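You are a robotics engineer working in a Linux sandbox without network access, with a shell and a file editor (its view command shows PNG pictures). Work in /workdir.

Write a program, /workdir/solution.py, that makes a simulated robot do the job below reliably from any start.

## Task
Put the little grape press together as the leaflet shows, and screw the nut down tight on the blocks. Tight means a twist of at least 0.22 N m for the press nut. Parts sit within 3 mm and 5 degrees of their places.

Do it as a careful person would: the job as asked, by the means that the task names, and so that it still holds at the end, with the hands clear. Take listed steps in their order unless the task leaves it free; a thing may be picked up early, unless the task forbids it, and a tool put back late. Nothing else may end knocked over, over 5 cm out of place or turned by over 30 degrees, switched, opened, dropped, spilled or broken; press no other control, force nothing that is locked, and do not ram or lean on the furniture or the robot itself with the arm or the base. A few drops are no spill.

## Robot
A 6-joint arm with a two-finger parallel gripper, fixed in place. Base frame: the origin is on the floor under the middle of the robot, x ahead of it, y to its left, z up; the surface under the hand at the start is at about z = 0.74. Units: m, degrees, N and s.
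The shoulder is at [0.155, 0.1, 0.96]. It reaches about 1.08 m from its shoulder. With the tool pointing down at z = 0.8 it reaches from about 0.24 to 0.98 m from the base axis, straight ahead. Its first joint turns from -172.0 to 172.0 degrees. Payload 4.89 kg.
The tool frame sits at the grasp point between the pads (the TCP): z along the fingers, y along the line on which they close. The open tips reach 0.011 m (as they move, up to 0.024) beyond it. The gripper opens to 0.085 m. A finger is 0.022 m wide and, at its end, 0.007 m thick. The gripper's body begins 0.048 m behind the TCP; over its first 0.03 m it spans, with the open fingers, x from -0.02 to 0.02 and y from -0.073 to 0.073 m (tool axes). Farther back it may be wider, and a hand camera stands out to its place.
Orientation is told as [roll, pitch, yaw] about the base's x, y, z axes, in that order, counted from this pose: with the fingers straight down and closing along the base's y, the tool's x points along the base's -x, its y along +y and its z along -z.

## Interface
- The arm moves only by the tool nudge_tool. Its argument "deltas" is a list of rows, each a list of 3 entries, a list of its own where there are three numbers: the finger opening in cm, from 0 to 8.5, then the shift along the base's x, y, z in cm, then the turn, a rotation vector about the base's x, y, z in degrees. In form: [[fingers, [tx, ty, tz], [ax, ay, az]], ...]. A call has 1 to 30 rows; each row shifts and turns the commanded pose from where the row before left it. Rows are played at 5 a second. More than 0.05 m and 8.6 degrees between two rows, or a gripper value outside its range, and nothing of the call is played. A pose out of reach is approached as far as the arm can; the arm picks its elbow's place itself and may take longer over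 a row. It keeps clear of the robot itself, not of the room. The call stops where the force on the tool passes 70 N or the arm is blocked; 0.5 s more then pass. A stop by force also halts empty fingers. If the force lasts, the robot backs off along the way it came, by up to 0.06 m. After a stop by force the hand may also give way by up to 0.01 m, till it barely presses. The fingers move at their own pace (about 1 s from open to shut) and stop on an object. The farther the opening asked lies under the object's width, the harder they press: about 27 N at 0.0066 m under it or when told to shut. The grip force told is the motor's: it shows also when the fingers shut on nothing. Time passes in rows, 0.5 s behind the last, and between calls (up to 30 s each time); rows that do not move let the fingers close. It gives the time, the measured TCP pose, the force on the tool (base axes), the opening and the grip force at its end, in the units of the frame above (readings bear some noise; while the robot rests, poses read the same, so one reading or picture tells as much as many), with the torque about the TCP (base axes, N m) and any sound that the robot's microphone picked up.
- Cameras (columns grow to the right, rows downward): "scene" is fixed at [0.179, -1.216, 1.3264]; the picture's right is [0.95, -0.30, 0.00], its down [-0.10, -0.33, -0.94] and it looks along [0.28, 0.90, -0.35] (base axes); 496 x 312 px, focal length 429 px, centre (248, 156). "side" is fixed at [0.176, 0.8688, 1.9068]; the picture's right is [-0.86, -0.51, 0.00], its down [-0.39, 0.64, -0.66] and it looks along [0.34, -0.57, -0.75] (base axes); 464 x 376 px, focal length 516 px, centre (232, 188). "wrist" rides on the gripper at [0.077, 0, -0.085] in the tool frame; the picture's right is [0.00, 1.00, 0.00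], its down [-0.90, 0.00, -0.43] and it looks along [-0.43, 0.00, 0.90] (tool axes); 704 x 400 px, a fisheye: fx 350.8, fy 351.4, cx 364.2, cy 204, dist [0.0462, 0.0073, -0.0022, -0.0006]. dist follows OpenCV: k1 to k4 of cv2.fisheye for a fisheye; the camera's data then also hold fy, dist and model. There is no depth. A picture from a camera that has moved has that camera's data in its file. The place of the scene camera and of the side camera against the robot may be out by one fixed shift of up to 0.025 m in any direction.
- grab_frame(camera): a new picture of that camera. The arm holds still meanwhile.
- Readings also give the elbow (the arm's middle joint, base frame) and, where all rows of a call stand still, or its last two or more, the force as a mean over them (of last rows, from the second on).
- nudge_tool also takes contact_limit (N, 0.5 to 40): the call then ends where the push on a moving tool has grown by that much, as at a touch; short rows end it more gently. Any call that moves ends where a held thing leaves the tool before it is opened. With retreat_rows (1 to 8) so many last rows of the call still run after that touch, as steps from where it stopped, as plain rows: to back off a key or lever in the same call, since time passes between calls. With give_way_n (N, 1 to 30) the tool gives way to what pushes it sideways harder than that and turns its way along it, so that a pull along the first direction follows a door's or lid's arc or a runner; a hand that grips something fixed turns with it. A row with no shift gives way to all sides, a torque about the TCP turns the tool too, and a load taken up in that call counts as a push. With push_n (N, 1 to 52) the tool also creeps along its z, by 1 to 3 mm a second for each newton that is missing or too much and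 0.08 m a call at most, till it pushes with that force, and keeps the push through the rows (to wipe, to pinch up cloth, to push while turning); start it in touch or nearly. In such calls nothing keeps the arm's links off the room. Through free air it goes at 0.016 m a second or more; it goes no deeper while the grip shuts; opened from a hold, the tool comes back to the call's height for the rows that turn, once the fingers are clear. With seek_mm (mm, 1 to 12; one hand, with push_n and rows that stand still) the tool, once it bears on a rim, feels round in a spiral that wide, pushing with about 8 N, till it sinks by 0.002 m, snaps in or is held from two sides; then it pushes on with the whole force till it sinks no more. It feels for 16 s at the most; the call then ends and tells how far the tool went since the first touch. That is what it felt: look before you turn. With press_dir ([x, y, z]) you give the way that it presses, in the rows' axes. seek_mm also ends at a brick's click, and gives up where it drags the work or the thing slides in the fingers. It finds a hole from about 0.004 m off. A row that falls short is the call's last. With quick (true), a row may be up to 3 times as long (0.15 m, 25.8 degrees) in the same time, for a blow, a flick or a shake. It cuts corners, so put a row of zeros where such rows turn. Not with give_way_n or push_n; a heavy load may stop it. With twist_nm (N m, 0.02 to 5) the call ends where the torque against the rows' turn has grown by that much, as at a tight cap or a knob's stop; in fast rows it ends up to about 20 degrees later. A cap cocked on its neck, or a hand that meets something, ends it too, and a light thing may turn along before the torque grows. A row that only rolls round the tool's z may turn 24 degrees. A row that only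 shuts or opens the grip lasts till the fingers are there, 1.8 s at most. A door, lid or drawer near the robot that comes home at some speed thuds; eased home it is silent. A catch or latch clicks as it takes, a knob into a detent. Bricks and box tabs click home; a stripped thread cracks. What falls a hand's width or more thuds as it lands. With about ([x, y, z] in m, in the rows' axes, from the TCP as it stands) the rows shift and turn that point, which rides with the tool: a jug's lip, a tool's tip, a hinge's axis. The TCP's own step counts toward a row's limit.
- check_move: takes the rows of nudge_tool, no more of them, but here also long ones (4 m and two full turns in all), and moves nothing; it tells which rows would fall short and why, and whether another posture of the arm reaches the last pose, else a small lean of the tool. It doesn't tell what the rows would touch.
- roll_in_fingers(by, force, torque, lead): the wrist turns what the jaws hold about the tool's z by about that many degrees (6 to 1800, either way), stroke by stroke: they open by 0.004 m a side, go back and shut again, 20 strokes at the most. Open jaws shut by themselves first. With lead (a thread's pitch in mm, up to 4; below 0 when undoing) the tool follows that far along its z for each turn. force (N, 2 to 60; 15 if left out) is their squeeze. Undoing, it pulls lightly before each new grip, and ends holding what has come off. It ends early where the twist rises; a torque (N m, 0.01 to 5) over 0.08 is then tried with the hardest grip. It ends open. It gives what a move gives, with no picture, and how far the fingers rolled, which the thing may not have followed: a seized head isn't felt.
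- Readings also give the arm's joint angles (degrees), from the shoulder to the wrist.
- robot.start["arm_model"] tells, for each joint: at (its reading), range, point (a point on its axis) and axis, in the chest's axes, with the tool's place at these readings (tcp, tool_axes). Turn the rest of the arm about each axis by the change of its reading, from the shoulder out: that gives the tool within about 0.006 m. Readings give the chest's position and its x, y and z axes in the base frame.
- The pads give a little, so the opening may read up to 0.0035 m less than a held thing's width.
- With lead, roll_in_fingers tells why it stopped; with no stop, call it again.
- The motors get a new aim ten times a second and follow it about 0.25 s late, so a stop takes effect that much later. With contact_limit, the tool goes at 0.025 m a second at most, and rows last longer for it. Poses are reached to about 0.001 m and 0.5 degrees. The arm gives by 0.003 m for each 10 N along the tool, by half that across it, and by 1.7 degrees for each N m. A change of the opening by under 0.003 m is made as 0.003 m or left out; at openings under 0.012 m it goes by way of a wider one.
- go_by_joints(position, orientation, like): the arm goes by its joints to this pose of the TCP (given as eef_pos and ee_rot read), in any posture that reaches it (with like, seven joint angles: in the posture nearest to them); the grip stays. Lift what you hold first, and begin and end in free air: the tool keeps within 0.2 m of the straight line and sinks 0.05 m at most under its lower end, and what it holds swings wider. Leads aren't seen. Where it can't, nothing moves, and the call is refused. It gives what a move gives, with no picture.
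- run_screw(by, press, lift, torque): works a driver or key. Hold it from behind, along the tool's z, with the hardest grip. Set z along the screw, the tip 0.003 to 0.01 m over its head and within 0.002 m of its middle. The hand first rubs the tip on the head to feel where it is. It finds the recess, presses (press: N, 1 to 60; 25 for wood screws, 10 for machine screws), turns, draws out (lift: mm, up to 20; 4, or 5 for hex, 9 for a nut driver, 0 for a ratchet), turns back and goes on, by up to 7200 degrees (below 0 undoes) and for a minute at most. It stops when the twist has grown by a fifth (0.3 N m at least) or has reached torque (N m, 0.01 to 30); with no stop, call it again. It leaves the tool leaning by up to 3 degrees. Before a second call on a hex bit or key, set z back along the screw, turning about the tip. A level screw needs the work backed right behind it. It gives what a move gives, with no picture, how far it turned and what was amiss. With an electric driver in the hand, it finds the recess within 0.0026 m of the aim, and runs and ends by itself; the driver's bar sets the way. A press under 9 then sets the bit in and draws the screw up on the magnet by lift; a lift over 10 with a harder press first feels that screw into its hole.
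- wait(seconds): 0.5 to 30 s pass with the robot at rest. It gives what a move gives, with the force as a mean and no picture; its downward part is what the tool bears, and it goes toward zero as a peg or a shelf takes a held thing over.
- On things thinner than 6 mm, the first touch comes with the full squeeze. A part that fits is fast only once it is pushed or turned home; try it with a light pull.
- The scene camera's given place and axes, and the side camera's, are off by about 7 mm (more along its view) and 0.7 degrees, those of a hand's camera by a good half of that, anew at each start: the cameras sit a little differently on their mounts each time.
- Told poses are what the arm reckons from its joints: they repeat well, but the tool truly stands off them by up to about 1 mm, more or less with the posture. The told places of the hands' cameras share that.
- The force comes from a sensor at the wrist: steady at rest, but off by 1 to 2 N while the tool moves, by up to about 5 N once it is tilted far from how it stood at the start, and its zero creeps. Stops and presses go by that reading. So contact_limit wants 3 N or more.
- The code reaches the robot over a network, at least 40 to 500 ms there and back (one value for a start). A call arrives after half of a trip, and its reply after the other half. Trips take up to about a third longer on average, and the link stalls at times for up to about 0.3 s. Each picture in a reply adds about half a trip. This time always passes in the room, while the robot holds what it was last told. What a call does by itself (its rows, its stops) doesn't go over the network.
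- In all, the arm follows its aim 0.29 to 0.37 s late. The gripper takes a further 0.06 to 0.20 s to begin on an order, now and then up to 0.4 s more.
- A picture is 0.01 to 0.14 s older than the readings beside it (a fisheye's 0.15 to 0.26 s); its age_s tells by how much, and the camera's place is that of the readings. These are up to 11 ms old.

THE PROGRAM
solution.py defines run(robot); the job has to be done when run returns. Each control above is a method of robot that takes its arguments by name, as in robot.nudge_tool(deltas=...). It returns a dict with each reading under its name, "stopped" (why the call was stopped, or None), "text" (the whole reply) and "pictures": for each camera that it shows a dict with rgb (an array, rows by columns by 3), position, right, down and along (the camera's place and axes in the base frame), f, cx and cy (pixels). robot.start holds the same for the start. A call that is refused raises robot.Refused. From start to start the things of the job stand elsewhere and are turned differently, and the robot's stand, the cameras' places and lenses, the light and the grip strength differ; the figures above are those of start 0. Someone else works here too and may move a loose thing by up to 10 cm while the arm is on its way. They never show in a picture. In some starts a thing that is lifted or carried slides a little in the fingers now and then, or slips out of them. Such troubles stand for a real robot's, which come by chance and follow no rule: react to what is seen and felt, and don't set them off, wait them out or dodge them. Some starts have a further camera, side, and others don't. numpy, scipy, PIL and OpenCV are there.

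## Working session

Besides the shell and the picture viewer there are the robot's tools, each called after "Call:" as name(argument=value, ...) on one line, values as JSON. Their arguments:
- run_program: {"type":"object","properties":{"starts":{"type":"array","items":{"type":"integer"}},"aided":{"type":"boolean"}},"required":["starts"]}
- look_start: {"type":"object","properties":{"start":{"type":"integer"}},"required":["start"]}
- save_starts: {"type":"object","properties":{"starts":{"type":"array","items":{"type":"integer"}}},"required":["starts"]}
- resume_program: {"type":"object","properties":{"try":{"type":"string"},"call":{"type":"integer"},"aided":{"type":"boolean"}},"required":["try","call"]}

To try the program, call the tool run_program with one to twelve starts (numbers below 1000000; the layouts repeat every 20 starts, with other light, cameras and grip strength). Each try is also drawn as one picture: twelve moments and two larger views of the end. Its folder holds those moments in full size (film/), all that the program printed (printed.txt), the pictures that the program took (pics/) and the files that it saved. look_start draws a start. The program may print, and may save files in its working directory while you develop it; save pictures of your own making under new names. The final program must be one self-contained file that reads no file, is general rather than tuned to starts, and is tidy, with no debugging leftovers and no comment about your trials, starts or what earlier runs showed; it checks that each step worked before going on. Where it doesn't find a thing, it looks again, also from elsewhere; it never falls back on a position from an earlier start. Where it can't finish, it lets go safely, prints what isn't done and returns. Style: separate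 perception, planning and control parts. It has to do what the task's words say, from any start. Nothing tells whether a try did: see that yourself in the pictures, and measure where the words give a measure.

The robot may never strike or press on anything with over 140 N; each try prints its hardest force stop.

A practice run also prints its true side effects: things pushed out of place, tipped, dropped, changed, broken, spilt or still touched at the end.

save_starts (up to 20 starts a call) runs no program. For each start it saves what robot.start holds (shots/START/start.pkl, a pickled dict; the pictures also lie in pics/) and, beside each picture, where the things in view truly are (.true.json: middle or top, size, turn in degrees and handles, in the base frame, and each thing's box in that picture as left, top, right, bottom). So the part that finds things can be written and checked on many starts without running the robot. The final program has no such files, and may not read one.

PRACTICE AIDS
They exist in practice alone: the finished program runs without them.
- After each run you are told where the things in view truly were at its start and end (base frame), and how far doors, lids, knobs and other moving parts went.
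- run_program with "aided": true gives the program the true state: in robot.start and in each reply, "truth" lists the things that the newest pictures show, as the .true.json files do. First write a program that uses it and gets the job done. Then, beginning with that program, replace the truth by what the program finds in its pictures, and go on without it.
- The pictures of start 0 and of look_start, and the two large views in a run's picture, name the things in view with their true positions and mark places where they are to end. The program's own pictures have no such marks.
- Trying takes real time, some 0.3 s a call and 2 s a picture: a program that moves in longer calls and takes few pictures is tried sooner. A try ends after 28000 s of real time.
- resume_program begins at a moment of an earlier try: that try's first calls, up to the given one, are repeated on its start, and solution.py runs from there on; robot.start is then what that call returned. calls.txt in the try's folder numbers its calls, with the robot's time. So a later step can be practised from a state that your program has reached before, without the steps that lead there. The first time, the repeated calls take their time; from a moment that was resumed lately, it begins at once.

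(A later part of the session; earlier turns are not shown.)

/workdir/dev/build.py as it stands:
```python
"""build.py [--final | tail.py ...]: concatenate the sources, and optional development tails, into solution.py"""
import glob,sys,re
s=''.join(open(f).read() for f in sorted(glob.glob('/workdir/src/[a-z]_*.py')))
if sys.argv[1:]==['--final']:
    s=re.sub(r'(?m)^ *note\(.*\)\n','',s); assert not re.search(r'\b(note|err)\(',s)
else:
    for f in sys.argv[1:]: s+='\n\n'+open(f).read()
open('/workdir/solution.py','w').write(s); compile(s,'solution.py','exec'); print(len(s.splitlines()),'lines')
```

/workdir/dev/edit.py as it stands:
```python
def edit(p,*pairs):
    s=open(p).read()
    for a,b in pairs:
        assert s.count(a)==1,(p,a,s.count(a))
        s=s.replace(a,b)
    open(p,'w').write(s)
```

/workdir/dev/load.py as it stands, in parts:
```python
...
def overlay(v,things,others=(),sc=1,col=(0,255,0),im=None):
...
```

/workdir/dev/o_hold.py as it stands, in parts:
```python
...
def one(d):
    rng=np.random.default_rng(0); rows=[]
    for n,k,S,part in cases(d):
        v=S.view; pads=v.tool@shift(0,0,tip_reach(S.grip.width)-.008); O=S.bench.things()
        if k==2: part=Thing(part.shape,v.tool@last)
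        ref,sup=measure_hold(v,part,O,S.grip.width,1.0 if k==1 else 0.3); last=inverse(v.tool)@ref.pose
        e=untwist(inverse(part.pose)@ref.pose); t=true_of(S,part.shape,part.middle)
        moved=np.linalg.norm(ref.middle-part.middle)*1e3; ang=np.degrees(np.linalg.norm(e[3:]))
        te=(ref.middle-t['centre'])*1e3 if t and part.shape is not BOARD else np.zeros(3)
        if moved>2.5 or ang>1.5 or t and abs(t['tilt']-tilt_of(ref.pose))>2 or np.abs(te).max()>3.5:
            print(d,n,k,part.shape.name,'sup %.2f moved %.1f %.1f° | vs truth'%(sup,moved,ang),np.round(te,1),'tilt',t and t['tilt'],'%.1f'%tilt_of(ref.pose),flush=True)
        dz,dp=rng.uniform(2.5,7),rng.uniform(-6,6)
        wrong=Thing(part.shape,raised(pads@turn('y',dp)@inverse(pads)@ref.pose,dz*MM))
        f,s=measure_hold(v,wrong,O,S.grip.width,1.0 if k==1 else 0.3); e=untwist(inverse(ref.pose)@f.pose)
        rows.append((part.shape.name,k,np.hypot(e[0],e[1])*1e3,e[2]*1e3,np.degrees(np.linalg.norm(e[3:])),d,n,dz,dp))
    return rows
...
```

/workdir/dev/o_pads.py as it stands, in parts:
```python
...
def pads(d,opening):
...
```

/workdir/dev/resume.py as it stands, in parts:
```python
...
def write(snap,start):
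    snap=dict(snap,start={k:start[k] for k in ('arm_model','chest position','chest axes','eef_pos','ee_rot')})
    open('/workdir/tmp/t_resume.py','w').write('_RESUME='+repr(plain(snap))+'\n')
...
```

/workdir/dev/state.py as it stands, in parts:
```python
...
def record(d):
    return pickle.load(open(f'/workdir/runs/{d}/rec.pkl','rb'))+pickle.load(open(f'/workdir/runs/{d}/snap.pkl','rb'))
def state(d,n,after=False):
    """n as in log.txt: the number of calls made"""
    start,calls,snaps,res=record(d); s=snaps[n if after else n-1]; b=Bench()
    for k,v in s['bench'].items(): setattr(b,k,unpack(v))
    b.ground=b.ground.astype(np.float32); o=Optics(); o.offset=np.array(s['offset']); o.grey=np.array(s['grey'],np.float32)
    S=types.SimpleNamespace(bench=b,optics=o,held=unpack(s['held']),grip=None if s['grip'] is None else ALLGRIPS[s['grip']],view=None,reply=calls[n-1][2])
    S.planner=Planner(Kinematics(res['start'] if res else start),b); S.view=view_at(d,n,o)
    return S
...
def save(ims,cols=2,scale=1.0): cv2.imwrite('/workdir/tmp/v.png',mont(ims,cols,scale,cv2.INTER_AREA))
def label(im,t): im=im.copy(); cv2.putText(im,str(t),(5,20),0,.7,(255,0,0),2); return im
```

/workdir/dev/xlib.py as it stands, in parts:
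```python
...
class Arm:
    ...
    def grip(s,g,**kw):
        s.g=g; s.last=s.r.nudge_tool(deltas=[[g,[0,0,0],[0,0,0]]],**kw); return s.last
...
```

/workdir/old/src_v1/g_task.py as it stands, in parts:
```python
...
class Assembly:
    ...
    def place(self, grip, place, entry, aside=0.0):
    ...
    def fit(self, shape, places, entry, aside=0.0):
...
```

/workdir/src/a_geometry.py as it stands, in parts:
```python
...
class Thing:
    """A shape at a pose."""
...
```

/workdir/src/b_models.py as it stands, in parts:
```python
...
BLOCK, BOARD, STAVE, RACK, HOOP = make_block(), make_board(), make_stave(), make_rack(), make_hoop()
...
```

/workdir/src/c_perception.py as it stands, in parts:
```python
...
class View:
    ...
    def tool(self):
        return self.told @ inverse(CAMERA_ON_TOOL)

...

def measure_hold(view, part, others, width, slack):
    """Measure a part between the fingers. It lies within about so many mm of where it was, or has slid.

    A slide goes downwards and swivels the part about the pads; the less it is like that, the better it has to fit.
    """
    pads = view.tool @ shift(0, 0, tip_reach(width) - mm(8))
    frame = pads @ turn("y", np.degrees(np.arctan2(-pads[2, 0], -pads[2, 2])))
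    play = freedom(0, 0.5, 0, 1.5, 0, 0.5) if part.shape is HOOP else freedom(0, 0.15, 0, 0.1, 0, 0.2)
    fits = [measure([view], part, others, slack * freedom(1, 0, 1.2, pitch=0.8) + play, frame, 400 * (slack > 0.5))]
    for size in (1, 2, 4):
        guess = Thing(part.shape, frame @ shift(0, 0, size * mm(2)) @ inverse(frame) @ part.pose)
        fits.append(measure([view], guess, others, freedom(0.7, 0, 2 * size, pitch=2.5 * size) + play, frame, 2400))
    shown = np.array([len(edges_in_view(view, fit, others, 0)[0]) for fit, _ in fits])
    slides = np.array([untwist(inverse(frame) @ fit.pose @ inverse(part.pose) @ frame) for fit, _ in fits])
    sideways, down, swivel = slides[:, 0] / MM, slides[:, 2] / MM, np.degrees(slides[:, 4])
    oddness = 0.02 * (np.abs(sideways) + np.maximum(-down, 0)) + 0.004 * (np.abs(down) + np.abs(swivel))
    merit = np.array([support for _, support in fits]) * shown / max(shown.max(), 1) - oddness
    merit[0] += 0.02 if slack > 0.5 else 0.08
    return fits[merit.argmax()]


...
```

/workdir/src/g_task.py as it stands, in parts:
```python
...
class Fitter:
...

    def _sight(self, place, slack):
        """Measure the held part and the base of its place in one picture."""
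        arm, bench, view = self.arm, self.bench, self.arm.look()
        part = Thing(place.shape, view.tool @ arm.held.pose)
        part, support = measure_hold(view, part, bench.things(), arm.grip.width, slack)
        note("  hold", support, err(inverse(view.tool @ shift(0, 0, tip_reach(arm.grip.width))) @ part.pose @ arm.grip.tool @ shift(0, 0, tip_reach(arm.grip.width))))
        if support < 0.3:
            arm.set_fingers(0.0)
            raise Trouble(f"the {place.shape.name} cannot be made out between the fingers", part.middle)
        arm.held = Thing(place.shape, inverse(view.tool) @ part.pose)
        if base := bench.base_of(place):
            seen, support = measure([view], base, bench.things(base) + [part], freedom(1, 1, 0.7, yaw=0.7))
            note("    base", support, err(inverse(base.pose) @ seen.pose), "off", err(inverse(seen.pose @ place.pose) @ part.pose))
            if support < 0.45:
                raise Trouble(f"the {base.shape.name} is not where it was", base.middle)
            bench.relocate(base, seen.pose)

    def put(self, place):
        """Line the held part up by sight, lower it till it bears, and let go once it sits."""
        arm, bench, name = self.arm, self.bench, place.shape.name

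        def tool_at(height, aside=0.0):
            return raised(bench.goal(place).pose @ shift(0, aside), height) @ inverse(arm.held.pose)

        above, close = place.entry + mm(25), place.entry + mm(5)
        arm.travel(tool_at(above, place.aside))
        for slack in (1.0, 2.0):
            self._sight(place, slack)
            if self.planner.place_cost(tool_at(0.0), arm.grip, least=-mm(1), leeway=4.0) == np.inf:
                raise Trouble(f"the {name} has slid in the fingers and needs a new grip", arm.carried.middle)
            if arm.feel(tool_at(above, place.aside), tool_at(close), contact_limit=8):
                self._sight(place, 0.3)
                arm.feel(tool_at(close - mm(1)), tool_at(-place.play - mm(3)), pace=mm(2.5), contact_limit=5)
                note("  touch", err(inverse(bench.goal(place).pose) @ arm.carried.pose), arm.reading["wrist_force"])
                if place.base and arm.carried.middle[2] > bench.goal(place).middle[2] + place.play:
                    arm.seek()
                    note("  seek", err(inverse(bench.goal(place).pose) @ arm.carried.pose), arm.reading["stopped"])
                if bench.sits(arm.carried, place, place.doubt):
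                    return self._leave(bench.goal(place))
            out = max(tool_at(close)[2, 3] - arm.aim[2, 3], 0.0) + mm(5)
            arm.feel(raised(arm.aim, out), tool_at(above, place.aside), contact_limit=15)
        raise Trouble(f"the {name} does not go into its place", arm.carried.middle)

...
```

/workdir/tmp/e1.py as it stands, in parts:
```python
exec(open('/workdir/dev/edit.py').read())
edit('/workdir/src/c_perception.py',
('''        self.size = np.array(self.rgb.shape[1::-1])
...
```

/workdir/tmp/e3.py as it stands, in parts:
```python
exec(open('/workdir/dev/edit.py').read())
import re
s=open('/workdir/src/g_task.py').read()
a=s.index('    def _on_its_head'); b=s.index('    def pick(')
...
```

View /workdir/tmp/v.png

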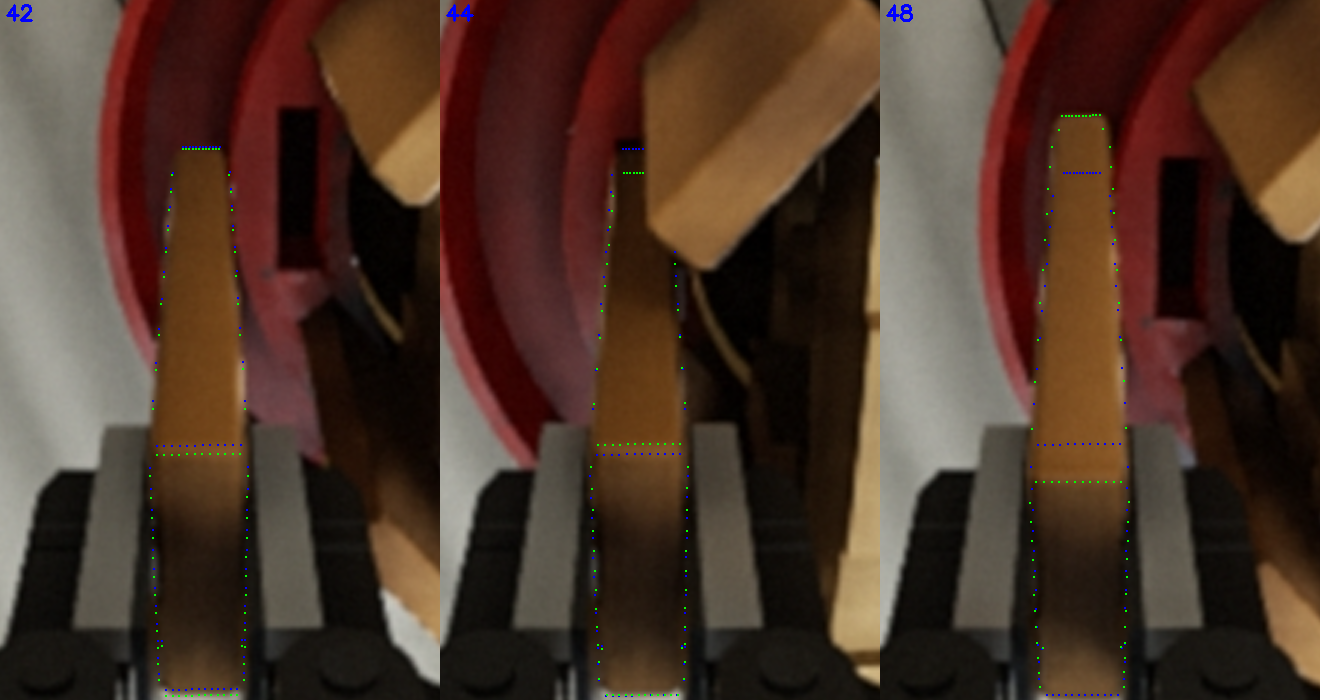

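```bash
cd /workdir && python3 - <<'EOF'
exec(open('/workdir/dev/edit.py').read())
edit('/workdir/src/c_perception.py',
('''def measure_hold(view, part, others, width, slack):
    """Measure a part between the fingers. It lies within about so many mm of where it was, or has slid.

    A slide goes downwards and swivels the part about the pads; the less it is like that, the better it has to fit.
    """''','''def measure_hold(view, part, others, width, slack, trust):
    """Measure a part between the fingers. It lies within about so many mm of where it was, or has slid.

    A slide goes downwards and swivels the part about the pads. It has to fit better by the trust, and the more so
    the less it is like that.
    """'''),
('''    merit[0] += 0.02 if slack > 0.5 else 0.08
''','''    merit[0] += trust
'''))
edit('/workdir/src/g_task.py',
('def _sight(self, place, slack):','def _sight(self, place, slack, trust):'),
('arm.grip.width, slack)\n','arm.grip.width, slack, trust)\n'),
('            self._sight(place, slack)\n','            self._sight(place, slack, 0.02)\n'),
('                self._sight(place, 0.3)\n','                self._sight(place, 0.3, 0.22 if place.shape is STAVE else 0.06)  # a stave\'s foot is in shadow by now\n'))
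s=open('/workdir/dev/o_hold.py').read().replace("1.0 if k==1 else 0.3)","*((1.0,.02) if k==1 else (0.3,.22 if part.shape is STAVE else .06)))"); open('/workdir/dev/o_hold.py','w').write(s)
EOF
python3 dev/build.py dev/t_log.py
```

```text
2205 lines
```

Call:
run_program(starts=[4,10,11,12,13,14], aided=true)

```text
start 4: the program ran to its end; ended at 1274 s after 465 calls; force stops 0; side effects: none; picture: runs/023_start4/film.png
truly, at the start (base frame, m): grape press middle [0.433, -0.626, 0.827], turned 39.0 degrees; half board middle [0.177, -0.588, 0.758], turned 116.0 degrees; half board middle [0.032, -0.795, 0.758], turned -67.0 degrees; notched block middle [0.243, -0.72, 0.759], turned 140.0 degrees; notched block middle [0.057, -0.671, 0.759], turned 47.0 degrees; notched block middle [0.096, -0.717, 0.759], turned 25.0 degrees; notched block middle [0.105, -0.986, 0.759], turned 41.0 degrees; oak stave middle [0.539, -0.331, 0.798], turned -122.0 degrees; oak stave middle [0.511, -0.375, 0.798], turned -122.0 degrees; oak stave middle [0.483, -0.418, 0.798], turned -122.0 degrees; oak stave middle [0.577, -0.355, 0.798], turned -122.0 degrees; oak stave middle [0.549, -0.399, 0.798], turned -122.0 degrees; oak stave middle [0.521, -0.443, 0.798], turned -122.0 degrees; oak stave middle [0.615, -0.379, 0.798], turned -122.0 degrees; oak stave middle [0.587, -0.423, 0.798], turned -122.0 degrees; oak stave middle [0.559, -0.467, 0.798], turned -122.0 degrees
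truly, at the end (base frame, m): grape press middle [0.433, -0.626, 0.827], turned 39.0 degrees; half board middle [0.405, -0.592, 0.803], turned 39.0 degrees; half board middle [0.444, -0.641, 0.803], turned -141.0 degrees; notched block middle [0.447, -0.599, 0.834], turned 129.0 degrees; notched block middle [0.407, -0.595, 0.866], turned 39.0 degrees; notched block middle [0.403, -0.634, 0.834], turned -52.0 degrees; notched block middle [0.442, -0.638, 0.866], turned 38.0 degrees; oak stave middle [0.384, -0.566, 0.835], turned -141.0 degrees; oak stave middle [0.467, -0.567, 0.835], turned -41.0 degrees; oak stave middle [0.361, -0.603, 0.835], turned 79.0 degrees; oak stave middle [0.48, -0.65, 0.835], turned -121.0 degrees; oak stave middle [0.368, -0.647, 0.835], turned -61.0 degrees; oak stave middle [0.489, -0.605, 0.835], turned 99.0 degrees; oak stave middle [0.446, -0.678, 0.835], turned -161.0 degrees; oak stave middle [0.426, -0.55, 0.835], turned 179.0 degrees; oak stave middle [0.401, -0.676, 0.835], turned 159.0 degrees
Trouble: the block slipped out of the fingers.
The press is together and its nut is tight.

start 10: the program ran to its end; ended at 1102 s after 442 calls; force stops 0; side effects: none; picture: runs/023_start10/film.png
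truly, at the start (base frame, m): grape press middle [0.649, 0.048, 0.827], turned 94.0 degrees; half board middle [0.601, -0.162, 0.758], turned 39.0 degrees; half board middle [0.532, -0.425, 0.758], turned 107.0 degrees; notched block middle [0.702, -0.185, 0.759], turned 90.0 degrees; notched block middle [0.658, -0.409, 0.759], turned -2.0 degrees; notched block middle [0.634, -0.327, 0.759], turned -177.0 degrees; notched block middle [0.776, -0.288, 0.759], turned -32.0 degrees; oak stave middle [0.58, 0.398, 0.798], turned -82.0 degrees; oak stave middle [0.588, 0.347, 0.798], turned -82.0 degrees; oak stave middle [0.595, 0.295, 0.798], turned -82.0 degrees; oak stave middle [0.625, 0.405, 0.798], turned -82.0 degrees; oak stave middle [0.632, 0.353, 0.798], turned -82.0 degrees; oak stave middle [0.64, 0.302, 0.798], turned -82.0 degrees; oak stave middle [0.669, 0.411, 0.798], turned -82.0 degrees; oak stave middle [0.677, 0.36, 0.798], turned -82.0 degrees; oak stave middle [0.685, 0.308, 0.798], turned -82.0 degrees
truly, at the end (base frame, m): grape press middle [0.649, 0.048, 0.827], turned 94.0 degrees; half board middle [0.605, 0.045, 0.803], turned 94.0 degrees; half board middle [0.668, 0.049, 0.803], turned -86.0 degrees; notched block middle [0.635, 0.075, 0.834], turned -177.0 degrees; notched block middle [0.664, 0.049, 0.866], turned -87.0 degrees; notched block middle [0.609, 0.046, 0.866], turned 93.0 degrees; notched block middle [0.638, 0.019, 0.834], turned 3.0 degrees; oak stave middle [0.698, 0.03, 0.835], turned -106.0 degrees; oak stave middle [0.584, 0.085, 0.835], turned -126.0 degrees; oak stave middle [0.672, -0.007, 0.835], turned -146.0 degrees; oak stave middle [0.696, 0.074, 0.835], turned -66.0 degrees; oak stave middle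 [0.629, -0.017, 0.835], turned -6.0 degrees; oak stave middle [0.664, 0.106, 0.835], turned 154.0 degrees; oak stave middle [0.572, 0.043, 0.835], turned -86.0 degrees; oak stave middle [0.62, 0.111, 0.835], turned -166.0 degrees; oak stave middle [0.589, 0.002, 0.835], turned -46.0 degrees
The press is together and its nut is tight.

start 11: the program ran to its end; ended at 1190 s after 489 calls; force stops 0; side effects: none; picture: runs/023_start11/film.png
truly, at the start (base frame, m): grape press middle [0.682, 0.015, 0.827], turned -83.0 degrees; half board middle [0.634, -0.247, 0.758], turned -42.0 degrees; half board middle [0.804, -0.394, 0.758], turned -63.0 degrees; notched block middle [0.724, -0.162, 0.759], turned 173.0 degrees; notched block middle [0.648, -0.485, 0.759], turned 176.0 degrees; notched block middle [0.523, -0.161, 0.759], turned -168.0 degrees; notched block middle [0.719, -0.385, 0.759], turned -68.0 degrees; oak stave middle [0.524, 0.338, 0.798], turned -97.0 degrees; oak stave middle [0.518, 0.287, 0.798], turned -97.0 degrees; oak stave middle [0.511, 0.235, 0.798], turned -97.0 degrees; oak stave middle [0.569, 0.332, 0.798], turned -97.0 degrees; oak stave middle [0.562, 0.281, 0.798], turned -97.0 degrees; oak stave middle [0.556, 0.229, 0.798], turned -97.0 degrees; oak stave middle [0.614, 0.327, 0.798], turned -97.0 degrees; oak stave middle [0.607, 0.275, 0.798], turned -97.0 degrees; oak stave middle [0.6, 0.224, 0.798], turned -97.0 degrees
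truly, at the end (base frame, m): grape press middle [0.682, 0.015, 0.827], turned -83.0 degrees; half board middle [0.726, 0.019, 0.803], turned -83.0 degrees; half board middle [0.664, 0.012, 0.803], turned 97.0 degrees; notched block middle [0.692, 0.044, 0.834], turned -174.0 degrees; notched block middle [0.723, 0.018, 0.866], turned -84.0 degrees; notched block middle [0.699, -0.012, 0.834], turned -174.0 degrees; notched block middle [0.667, 0.013, 0.866], turned -84.0 degrees; oak stave middle [0.759, 0.024, 0.835], turned -83.0 degrees; oak stave middle [0.713, -0.046, 0.835], turned -163.0 degrees; oak stave middle [0.749, -0.019, 0.835], turned -123.0 degrees; oak stave middle [0.637, -0.013, 0.835], turned -63.0 degrees; oak stave middle [0.698, 0.081, 0.835], turned 177.0 degrees; oak stave middle [0.669, -0.044, 0.835], turned -23.0 degrees; oak stave middle [0.632, 0.031, 0.835], turned -104.0 degrees; oak stave middle [0.74, 0.064, 0.835], turned -43.0 degrees; oak stave middle [0.656, 0.068, 0.835], turned 36.0 degrees
Trouble: the block slipped out of the fingers.
Trouble: the block slipped out of the fingers.
The press is together and its nut is tight.

start 12: the program ran to its end; ended at 1319 s after 520 calls; force stops 0; side effects: none; picture: runs/023_start12/film.png
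truly, at the start (base frame, m): grape press middle [0.504, 0.453, 0.827], turned -41.0 degrees; half board middle [0.706, 0.529, 0.758], turned 132.0 degrees; half board middle [0.599, 0.25, 0.758], turned -46.0 degrees; notched block middle [0.679, 0.314, 0.759], turned -132.0 degrees; notched block middle [0.713, 0.16, 0.759], turned 155.0 degrees; notched block middle [0.69, 0.093, 0.759], turned -63.0 degrees; notched block middle [0.721, 0.266, 0.759], turned 82.0 degrees; oak stave middle [0.209, 0.546, 0.798], turned -44.0 degrees; oak stave middle [0.246, 0.51, 0.798], turned -44.0 degrees; oak stave middle [0.283, 0.474, 0.798], turned -44.0 degrees; oak stave middle [0.24, 0.579, 0.798], turned -44.0 degrees; oak stave middle [0.277, 0.542, 0.798], turned -44.0 degrees; oak stave middle [0.315, 0.506, 0.798], turned -44.0 degrees; oak stave middle [0.271, 0.611, 0.798], turned -44.0 degrees; oak stave middle [0.308, 0.575, 0.798], turned -44.0 degrees; oak stave middle [0.346, 0.538, 0.798], turned -44.0 degrees
truly, at the end (base frame, m): grape press middle [0.504, 0.453, 0.827], turned -41.0 degrees; half board middle [0.492, 0.439, 0.803], turned 139.0 degrees; half board middle [0.533, 0.486, 0.803], turned -41.0 degrees; notched block middle [0.531, 0.484, 0.866], turned -42.0 degrees; notched block middle [0.534, 0.445, 0.834], turned -131.0 degrees; notched block middle [0.494, 0.442, 0.866], turned -41.0 degrees; notched block middle [0.492, 0.481, 0.834], turned 49.0 degrees; oak stave middle [0.554, 0.512, 0.835], turned -41.0 degrees; oak stave middle [0.568, 0.43, 0.835], turned -121.0 degrees; oak stave middle [0.513, 0.528, 0.835], turned -1.0 degrees; oak stave middle [0.489, 0.402, 0.835], turned -21.0 degrees; oak stave middle [0.471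, 0.513, 0.835], turned -141.0 degrees; oak stave middle [0.533, 0.401, 0.835], turned 19.0 degrees; oak stave middle [0.456, 0.431, 0.835], turned -61.0 degrees; oak stave middle [0.576, 0.473, 0.835], turned -81.0 degrees; oak stave middle [0.448, 0.476, 0.835], turned 79.0 degrees
Trouble: the block slipped out of the fingers.
Trouble: the hoop is not where it was.
The press is together and its nut is tight.

start 13: the program ran to its end; ended at 1040 s after 424 calls; force stops 0; side effects: none; picture: runs/023_start13/film.png
truly, at the start (base frame, m): grape press middle [0.599, 0.011, 0.827], turned -93.0 degrees; half board middle [0.515, -0.406, 0.758], turned -168.0 degrees; half board middle [0.644, -0.185, 0.758], turned 29.0 degrees; notched block middle [0.807, -0.154, 0.759], turned -5.0 degrees; notched block middle [0.542, -0.303, 0.759], turned 112.0 degrees; notched block middle [0.467, -0.16, 0.759], turned 162.0 degrees; notched block middle [0.453, -0.289, 0.759], turned -76.0 degrees; oak stave middle [0.53, 0.312, 0.798], turned -100.0 degrees; oak stave middle [0.521, 0.261, 0.798], turned -100.0 degrees; oak stave middle [0.512, 0.209, 0.798], turned -100.0 degrees; oak stave middle [0.574, 0.304, 0.798], turned -100.0 degrees; oak stave middle [0.565, 0.253, 0.798], turned -100.0 degrees; oak stave middle [0.556, 0.202, 0.798], turned -100.0 degrees; oak stave middle [0.618, 0.296, 0.798], turned -100.0 degrees; oak stave middle [0.61, 0.245, 0.798], turned -100.0 degrees; oak stave middle [0.601, 0.194, 0.798], turned -100.0 degrees
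truly, at the end (base frame, m): grape press middle [0.599, 0.011, 0.827], turned -93.0 degrees; half board middle [0.644, 0.009, 0.803], turned -93.0 degrees; half board middle [0.581, 0.012, 0.803], turned 87.0 degrees; notched block middle [0.611, -0.018, 0.834], turned -3.0 degrees; notched block middle [0.585, 0.012, 0.866], turned 87.0 degrees; notched block middle [0.614, 0.038, 0.834], turned 177.0 degrees; notched block middle [0.64, 0.009, 0.866], turned -93.0 degrees; oak stave middle [0.676, 0.007, 0.835], turned -93.0 degrees; oak stave middle [0.62, -0.054, 0.835], turned -173.0 degrees; oak stave middle [0.664, 0.049, 0.835], turned -53.0 degrees; oak stave middle [0.55, -0.008, 0.835], turned -73.0 degrees; oak stave middle [0.626, 0.074, 0.835], turned 167.0 degrees; oak stave middle [0.576, -0.045, 0.835], turned -33.0 degrees; oak stave middle [0.552, 0.036, 0.835], turned -113.0 degrees; oak stave middle [0.66, -0.034, 0.835], turned -133.0 degrees; oak stave middle [0.582, 0.068, 0.835], turned 27.0 degrees
The press is together and its nut is tight.

start 14: the program ran to its end; ended at 1371 s after 442 calls; force stops 0; side effects: none; picture: runs/023_start14/film.png
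truly, at the start (base frame, m): grape press middle [0.832, -0.026, 0.827], turned -82.0 degrees; half board middle [0.613, -0.142, 0.758], turned -66.0 degrees; half board middle [0.652, -0.471, 0.758], turned 84.0 degrees; notched block middle [0.593, -0.336, 0.759], turned 75.0 degrees; notched block middle [0.704, -0.245, 0.759], turned 11.0 degrees; notched block middle [0.779, -0.355, 0.759], turned -115.0 degrees; notched block middle [0.876, -0.363, 0.759], turned -165.0 degrees; oak stave middle [0.693, 0.269, 0.798], turned -76.0 degrees; oak stave middle [0.706, 0.218, 0.798], turned -76.0 degrees; oak stave middle [0.718, 0.168, 0.798], turned -76.0 degrees; oak stave middle [0.737, 0.28, 0.798], turned -76.0 degrees; oak stave middle [0.749, 0.229, 0.798], turned -76.0 degrees; oak stave middle [0.762, 0.179, 0.798], turned -76.0 degrees; oak stave middle [0.781, 0.29, 0.798], turned -76.0 degrees; oak stave middle [0.793, 0.24, 0.798], turned -76.0 degrees; oak stave middle [0.806, 0.189, 0.798], turned -76.0 degrees
truly, at the end (base frame, m): grape press middle [0.83, -0.034, 0.827], turned -83.0 degrees; half board middle [0.873, -0.029, 0.803], turned -83.0 degrees; half board middle [0.811, -0.035, 0.803], turned 96.0 degrees; notched block middle [0.87, -0.029, 0.869], turned 96.0 degrees; notched block middle [0.839, -0.005, 0.835], turned 9.0 degrees; notched block middle [0.845, -0.059, 0.836], turned -178.0 degrees; notched block middle [0.67, -0.473, 0.759], turned -60.0 degrees; oak stave middle [0.907, -0.024, 0.835], turned -83.0 degrees; oak stave middle [0.862, -0.094, 0.835], turned 17.0 degrees; oak stave middle [0.887, 0.015, 0.835], turned -44.0 degrees; oak stave middle [0.779, -0.018, 0.835], turned -103.0 degrees; oak stave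 middle [0.897, -0.068, 0.835], turned 57.0 degrees; oak stave middle [0.804, 0.02, 0.835], turned 37.0 degrees; oak stave middle [0.785, -0.062, 0.835], turned -63.0 degrees; oak stave middle [0.847, 0.033, 0.835], turned -3.0 degrees; oak stave middle [0.818, -0.092, 0.835], turned -23.0 degrees
Trouble: the hoop cannot be made out between the fingers.
Trouble: the hoop slipped out of the fingers.
Trouble: the press is not where it was.
Trouble: the hoop slipped out of the fingers.
Trouble: the press is not where it was.
Trouble: no block can be taken to its place.
Trouble: no block can be taken to its place.
Trouble: no block can be taken to its place.
Trouble: no block can be taken to its place.
Trouble: no block can be taken to its place.
Not done: 2 x block not fitted; 1 x hoop not fitted; 1 x nut not fitted; the nut is not screwed tight.
```

```bash
cd /workdir; tail -qn1 runs/023_*/log.txt; grep -v confidence runs/023_start14/log.txt | sed -n '/plan hoop/,$p' | cut -c1-160 | head -120
```

```text
442 cpu 112 rss 416
489 cpu 103 rss 405
520 cpu 126 rss 406
424 cpu 83.9 rss 406
442 cpu 533 rss 418
465 cpu 92.6 rss 396
262 plan hoop press 0 [35.2 -60.9 17.0 | 0.0 0.0 30.0] [0.0 0.0 129.5 | 0.0 0.0 0.0]
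264   confirm hoop 0.852 [-1.5 1.7 0.3 | 0.0 0.0 0.0]
264 plan hoop press 14 [70.3 -0.0 17.0 | 0.0 0.0 90.0] [0.0 0.0 129.5 | 0.0 0.0 0.0]
266   confirm hoop 0.811 [-0.4 -0.4 -0.1 | 0.0 0.0 -0.0]
268   confirm hoop 0.83 [0.0 0.1 0.8 | 0.0 0.0 -0.0]
269   shut 0.0168 21.9 [-0.6 0.2 -1.0 | 0.0 -0.2 -0.0]
272   hold 0.277 [-0.0 -0.8 1.0 | 5.5 -0.8 -0.2]
273 TROUBLE the hoop cannot be made out between the fingers [0.846, -0.025, 0.912]
275 !! nudge_tool stopped in row 15: the held thing left the tool; the command []
275 TROUBLE the hoop slipped out of the fingers [0.719, -0.192, 0.829]
287     locate hoop 0.874 [769.9 -194.9 739.6 | 0.0 0.0 74.6]
287 plan hoop press 0 [60.9 -35.2 17.0 | 0.0 0.0 60.0] [0.0 0.0 129.5 | 0.0 0.0 0.0]
289   confirm hoop 0.86 [-0.3 0.5 0.0 | 0.0 0.0 0.0]
291   confirm hoop 0.811 [0.2 0.1 0.5 | 0.0 0.0 0.0]
292   shut 0.0182 21.9 [-0.4 -0.4 -0.1 | -0.1 -0.1 0.0]
295   hold 0.351 [0.8 0.5 2.8 | -4.3 8.3 0.3]
295     base 0.139 [-0.3 0.6 0.1 | 0.0 0.0 -0.1] off [-1.8 -2.6 43.1 | -5.2 8.0 -0.2]
295 TROUBLE the press is not where it was [0.833, -0.025, 0.84]
297 !! nudge_tool stopped in row 15: the held thing left the tool; the command []
297 TROUBLE the hoop slipped out of the fingers [0.729, -0.219, 0.823]
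309     locate hoop 0.9 [648.9 -225.6 740.0 | 0.0 -0.0 -59.8]
309 plan hoop press 0 [-70.3 0.0 17.0 | 0.0 0.0 90.0] [0.0 0.0 129.5 | 0.0 0.0 0.0]
311   confirm hoop 0.832 [0.4 1.1 -0.8 | -0.0 0.0 -0.0]
313   confirm hoop 0.784 [0.1 -0.2 0.7 | 0.0 -0.0 -0.0]
314   shut 0.0168 22 [0.0 0.4 -0.4 | 0.0 0.1 0.0]
317   hold 0.825 [-1.1 0.4 -0.5 | -0.4 -0.0 -0.7]
317     base 0.327 [2.5 -1.4 -0.1 | 0.0 0.0 -0.3] off [-3.5 3.8 39.0 | 0.0 0.7 0.8]
317 TROUBLE the press is not where it was [0.833, -0.025, 0.84]
320   hold 0.852 [-1.1 0.5 -0.6 | -0.5 0.0 -0.7]
322   hold 0.821 [-1.1 0.5 -0.6 | -0.6 0.0 -0.7]
323   touch [0.2 0.4 1.4 | 0.2 -0.1 -0.1] [-1.2, 0.9, -2.6]
326   left 0.871 [-0.1 0.2 0.6 | 0.0 0.0 -0.0]
338     refind press 0.542 [7.2 -3.4 -0.1 | 0.0 0.0 -0.8]
338     check block 0.283 [-1.3 -1.8 0.6 | 0.0 0.0 -3.3]
338     check block 0.806 [0.4 -0.3 3.3 | 0.0 0.0 -0.4]
338     locate block 0.85 [825.5 -34.5 852.2 | 9.9 -6.9 -101.3]
338 TROUBLE no block can be taken to its place [0.87, -0.029, 0.868]
350     refind press 0.536 [0.1 -0.2 0.0 | 0.0 0.0 0.0]
350     locate block 0.772 [870.1 -28.6 849.2 | -0.0 -0.0 -83.5]
350     locate block 0.817 [825.0 -34.7 852.2 | 9.6 -6.6 -101.3]
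350 TROUBLE no block can be taken to its place [0.87, -0.029, 0.868]
362     refind press 0.541 [0.1 -0.1 0.1 | 0.0 0.0 -0.1]
362     locate block 0.85 [818.4 -35.3 889.7 | 134.7 109.8 12.7]
362     locate block 0.854 [870.1 -28.7 887.4 | 134.5 -119.6 0.0]
362 TROUBLE no block can be taken to its place [0.822, -0.035, 0.871]
374     refind press 0.55 [-0.1 0.2 -0.1 | 0.0 0.0 0.0]
374     locate block 0.861 [825.2 -34.7 852.3 | -6.3 -9.1 78.1]
374     locate block 0.823 [870.3 -28.6 849.5 | -0.0 -0.0 96.6]
374 TROUBLE no block can be taken to its place [0.822, -0.035, 0.871]
386     refind press 0.531 [0.0 0.0 0.0 | 0.0 0.0 0.1]
386     locate block 0.857 [825.3 -34.9 852.4 | -6.4 -9.2 78.2]
386     locate block 0.825 [870.3 -28.7 887.5 | -134.5 119.7 -0.0]
386 TROUBLE no block can be taken to its place [0.822, -0.035, 0.871]
398     refind press 0.552 [-0.1 -0.1 -0.0 | 0.0 0.0 -0.0]
398     locate block 0.843 [825.0 -34.6 852.2 | -6.0 -8.9 78.0]
398     locate block 0.858 [870.2 -28.5 849.4 | -0.0 -0.0 -83.4]
398 plan block None 0 [-30.0 0.0 24.0 | 0.0 0.0 0.0] [670.1 -472.9 738.8 | 0.0 0.0 -60.0]
400   confirm block 0.849 [-0.2 -0.2 0.4 | -0.5 0.1 -0.4]
402   confirm block 0.915 [0.4 0.4 -0.6 | 0.7 0.2 0.5]
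403   shut 0.0182 21.8 [-0.4 -0.3 0.5 | -0.7 0.3 -0.5]
407   hold 0.735 [-0.6 0.0 0.5 | -0.0 0.3 0.0]
409   hold 0.784 [-0.6 0.0 0.5 | -0.0 0.3 0.1]
410   touch [0.1 0.4 1.0 | -0.1 -0.1 0.1] [-0.5, 0.9, -0.2]
413   left 0.871 [0.5 0.3 -0.3 | 0.0 0.0 0.2]
413 plan block None 0 [20.0 0.0 16.0 | 0.0 15.0 0.0] [610.1 -72.9 738.8 | 0.0 0.0 -60.0]
415   confirm block 0.841 [-0.6 0.4 0.4 | 0.0 0.0 0.1]
417   confirm block 0.737 [0.2 0.1 0.2 | 0.0 0.0 0.2]
418   shut 0.0182 21.1 [0.3 0.3 0.1 | 0.3 -0.2 -0.5]
421   hold 0.698 [0.5 -0.1 0.1 | 0.0 -0.3 -0.1]
423   hold 0.722 [0.5 -0.0 0.0 | 0.0 -0.3 -0.1]
424   touch [0.2 0.3 0.8 | 0.2 0.2 0.1] [-0.5, 1.5, -0.3]
427   left 0.728 [-0.1 0.3 0.5 | 0.0 0.0 0.2]
427 plan block None 0 [20.0 0.0 16.0 | 0.0 15.0 0.0] [670.1 -472.9 738.8 | 0.0 0.0 -60.0]
429   confirm block 0.881 [0.1 0.1 0.7 | 0.0 0.0 0.0]
431   confirm block 0.71 [0.3 0.4 -0.1 | 0.0 0.0 0.4]
432   shut 0.0182 22.3 [-0.3 0.5 -0.1 | -0.1 0.1 -0.4]
435   hold 0.674 [-0.3 0.0 -0.5 | -0.0 0.1 0.0]
437   hold 0.698 [-0.3 -0.0 -0.6 | -0.0 0.1 0.0]
438   touch [-0.1 -0.1 0.8 | 0.3 -0.1 0.1] [-0.8, 1.8, -0.2]
441   left 0.778 [-0.5 -0.0 0.4 | 0.0 0.0 0.2]
442 cpu 533 rss 418
```

View /workdir/runs/023_start14/film.png

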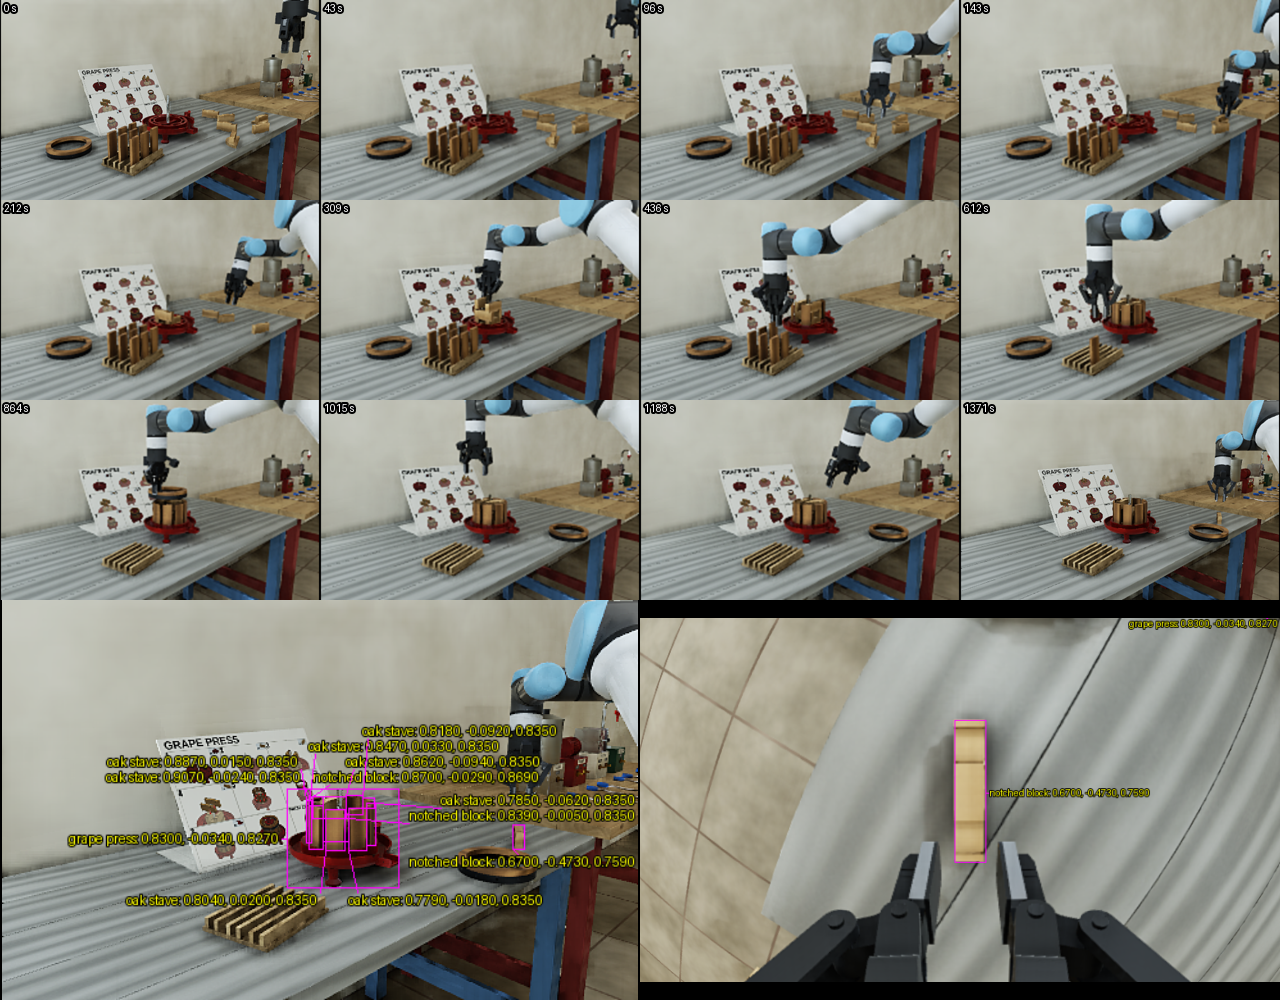

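```bash
cd /workdir && rm -f tmp/v.png; python3 - <<'EOF'
exec(open('/workdir/dev/state.py').read())
d='023_start14'; ims=[]
st,calls,_,_=record(d)
for n in list(range(268,276))+list(range(291,298))+list(range(313,318)):
    r=calls[n-1][2]
    if 'eef_pos' in r: print(n,r['time_s'],r['eef_pos'],r['ee_rot'],r['gripper_width'],r['grasp_force'],r['wrist_force'],r['torque'],[(t['name'],t['centre'],t['tilt']) for t in r.get('truth',[]) if t['name'] in('grape press',) or 'hoop' in t['name']])
    else: print(n,[(t['name'],t['centre'],t['tilt']) for t in r.get('truth',[]) if t['name'] in('grape press',) or 'hoop' in t['name']])
for n in (268,272,295,317):
    S=state(d,n); A=state(d,n,after=True); v=S.view
    im=overlay(v,[Thing(HOOP,v.tool@A.held.pose)] if A.held else [],v.hand,1,(0,255,0))
    ims.append(label(im,n))
save(ims,2)
EOF
```

```text
268 [('grape press', [0.832, -0.026, 0.827], 0)]
269 706.4 [0.9168, 0.2993, 0.7818] [13.7, 0.1, -50.0] 0.0168 21.9 [-1.9, 0.6, 2.0] [-0.3, 0.02, -0.06] [('grape press', [0.832, -0.026, 0.827], 0)]
270 709.1 [0.9175, 0.2991, 0.8047] [13.8, 0.2, -50.0] 0.0168 21.9 [-0.2, 1.1, -3.7] [-0.24, 0.02, -0.06] [('grape press', [0.832, -0.026, 0.827], 0)]
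271 715.4 [0.8551, -0.0933, 0.9483] [0.2, -0.1, 7.7] 0.0168 21.3 [-0.8, 1.7, -3.0] [-0.24, -0.12, -0.05] [('grape press', [0.832, -0.026, 0.827], 0)]
272 [('grape press', [0.832, -0.026, 0.827], 0)]
273 717.7 [0.8551, -0.0932, 0.9483] [0.1, -0.1, 7.7] 0.0168 22.4 [-0.6, 1.6, -3.3] [-0.29, -0.08, -0.04] [('grape press', [0.832, -0.026, 0.827], 0)]
274 719.1 [0.8551, -0.0932, 0.9482] [0.1, -0.1, 7.7] 0.0168 21.5 [-0.9, 1.6, -3.2] [-0.29, -0.14, -0.04] [('grape press', [0.832, -0.026, 0.827], 0)]
275 723.7 [0.7001, -0.2601, 0.8562] [0.3, 0.1, -15.5] 0.0 17.8 [-0.4, 1.4, -0.9] [-0.23, -0.05, -0.01] [('grape press', [0.83, -0.034, 0.827], 0)]
291 [('grape press', [0.83, -0.034, 0.827], 0)]
292 783.3 [0.7514, -0.2621, 0.7816] [-0.1, 0.1, -15.4] 0.0182 21.9 [-1.3, 0.3, -1.2] [-0.21, -0.13, -0.03] [('grape press', [0.83, -0.034, 0.827], 0)]
293 785.8 [0.7516, -0.2622, 0.8055] [0.0, 0.1, -15.3] 0.0185 22.3 [-1.5, 0.5, -4.4] [-0.44, -0.09, 0.02] [('grape press', [0.83, -0.034, 0.827], 0)]
294 790.4 [0.8185, -0.0897, 0.9505] [0.0, 0.1, -22.1] 0.0185 21.9 [-2.0, -1.1, -2.1] [-0.25, -0.16, -0.06] [('grape press', [0.861, 0.039, 0.847], 44)]
295 [('grape press', [0.861, 0.039, 0.847], 44)]
296 793.0 [0.8179, -0.0892, 0.9523] [0.0, 0.1, -22.1] 0.0185 21.2 [-1.1, -0.2, -1.6] [-0.25, -0.1, -0.09] [('grape press', [0.861, 0.039, 0.847], 44)]
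297 797.6 [0.6762, -0.2639, 0.8535] [-4.1, -5.0, -48.0] 0.0 17.9 [-0.5, 1.0, -1.3] [-0.19, -0.08, 0.0] [('grape press', [0.83, -0.034, 0.827], 0)]
313 [('grape press', [0.83, -0.034, 0.827], 0)]
314 856.5 [0.6495, -0.1562, 0.7809] [0.0, 0.0, 0.1] 0.0168 22.0 [-1.7, 1.6, -0.9] [-0.27, -0.17, -0.07] [('grape press', [0.83, -0.034, 0.827], 0)]
315 859.3 [0.6493, -0.1553, 0.8055] [0.3, 0.0, 0.2] 0.0168 21.9 [-1.0, 1.3, -3.9] [-0.07, -0.16, -0.02] [('grape press', [0.83, -0.034, 0.827], 0)]
316 864.3 [0.8364, 0.0461, 0.9498] [0.3, 0.0, 7.6] 0.0168 22.0 [-1.1, 0.8, -3.4] [0.0, -0.16, -0.02] [('grape press', [0.83, -0.034, 0.827], 0)]
317 [('grape press', [0.83, -0.034, 0.827], 0)]
```

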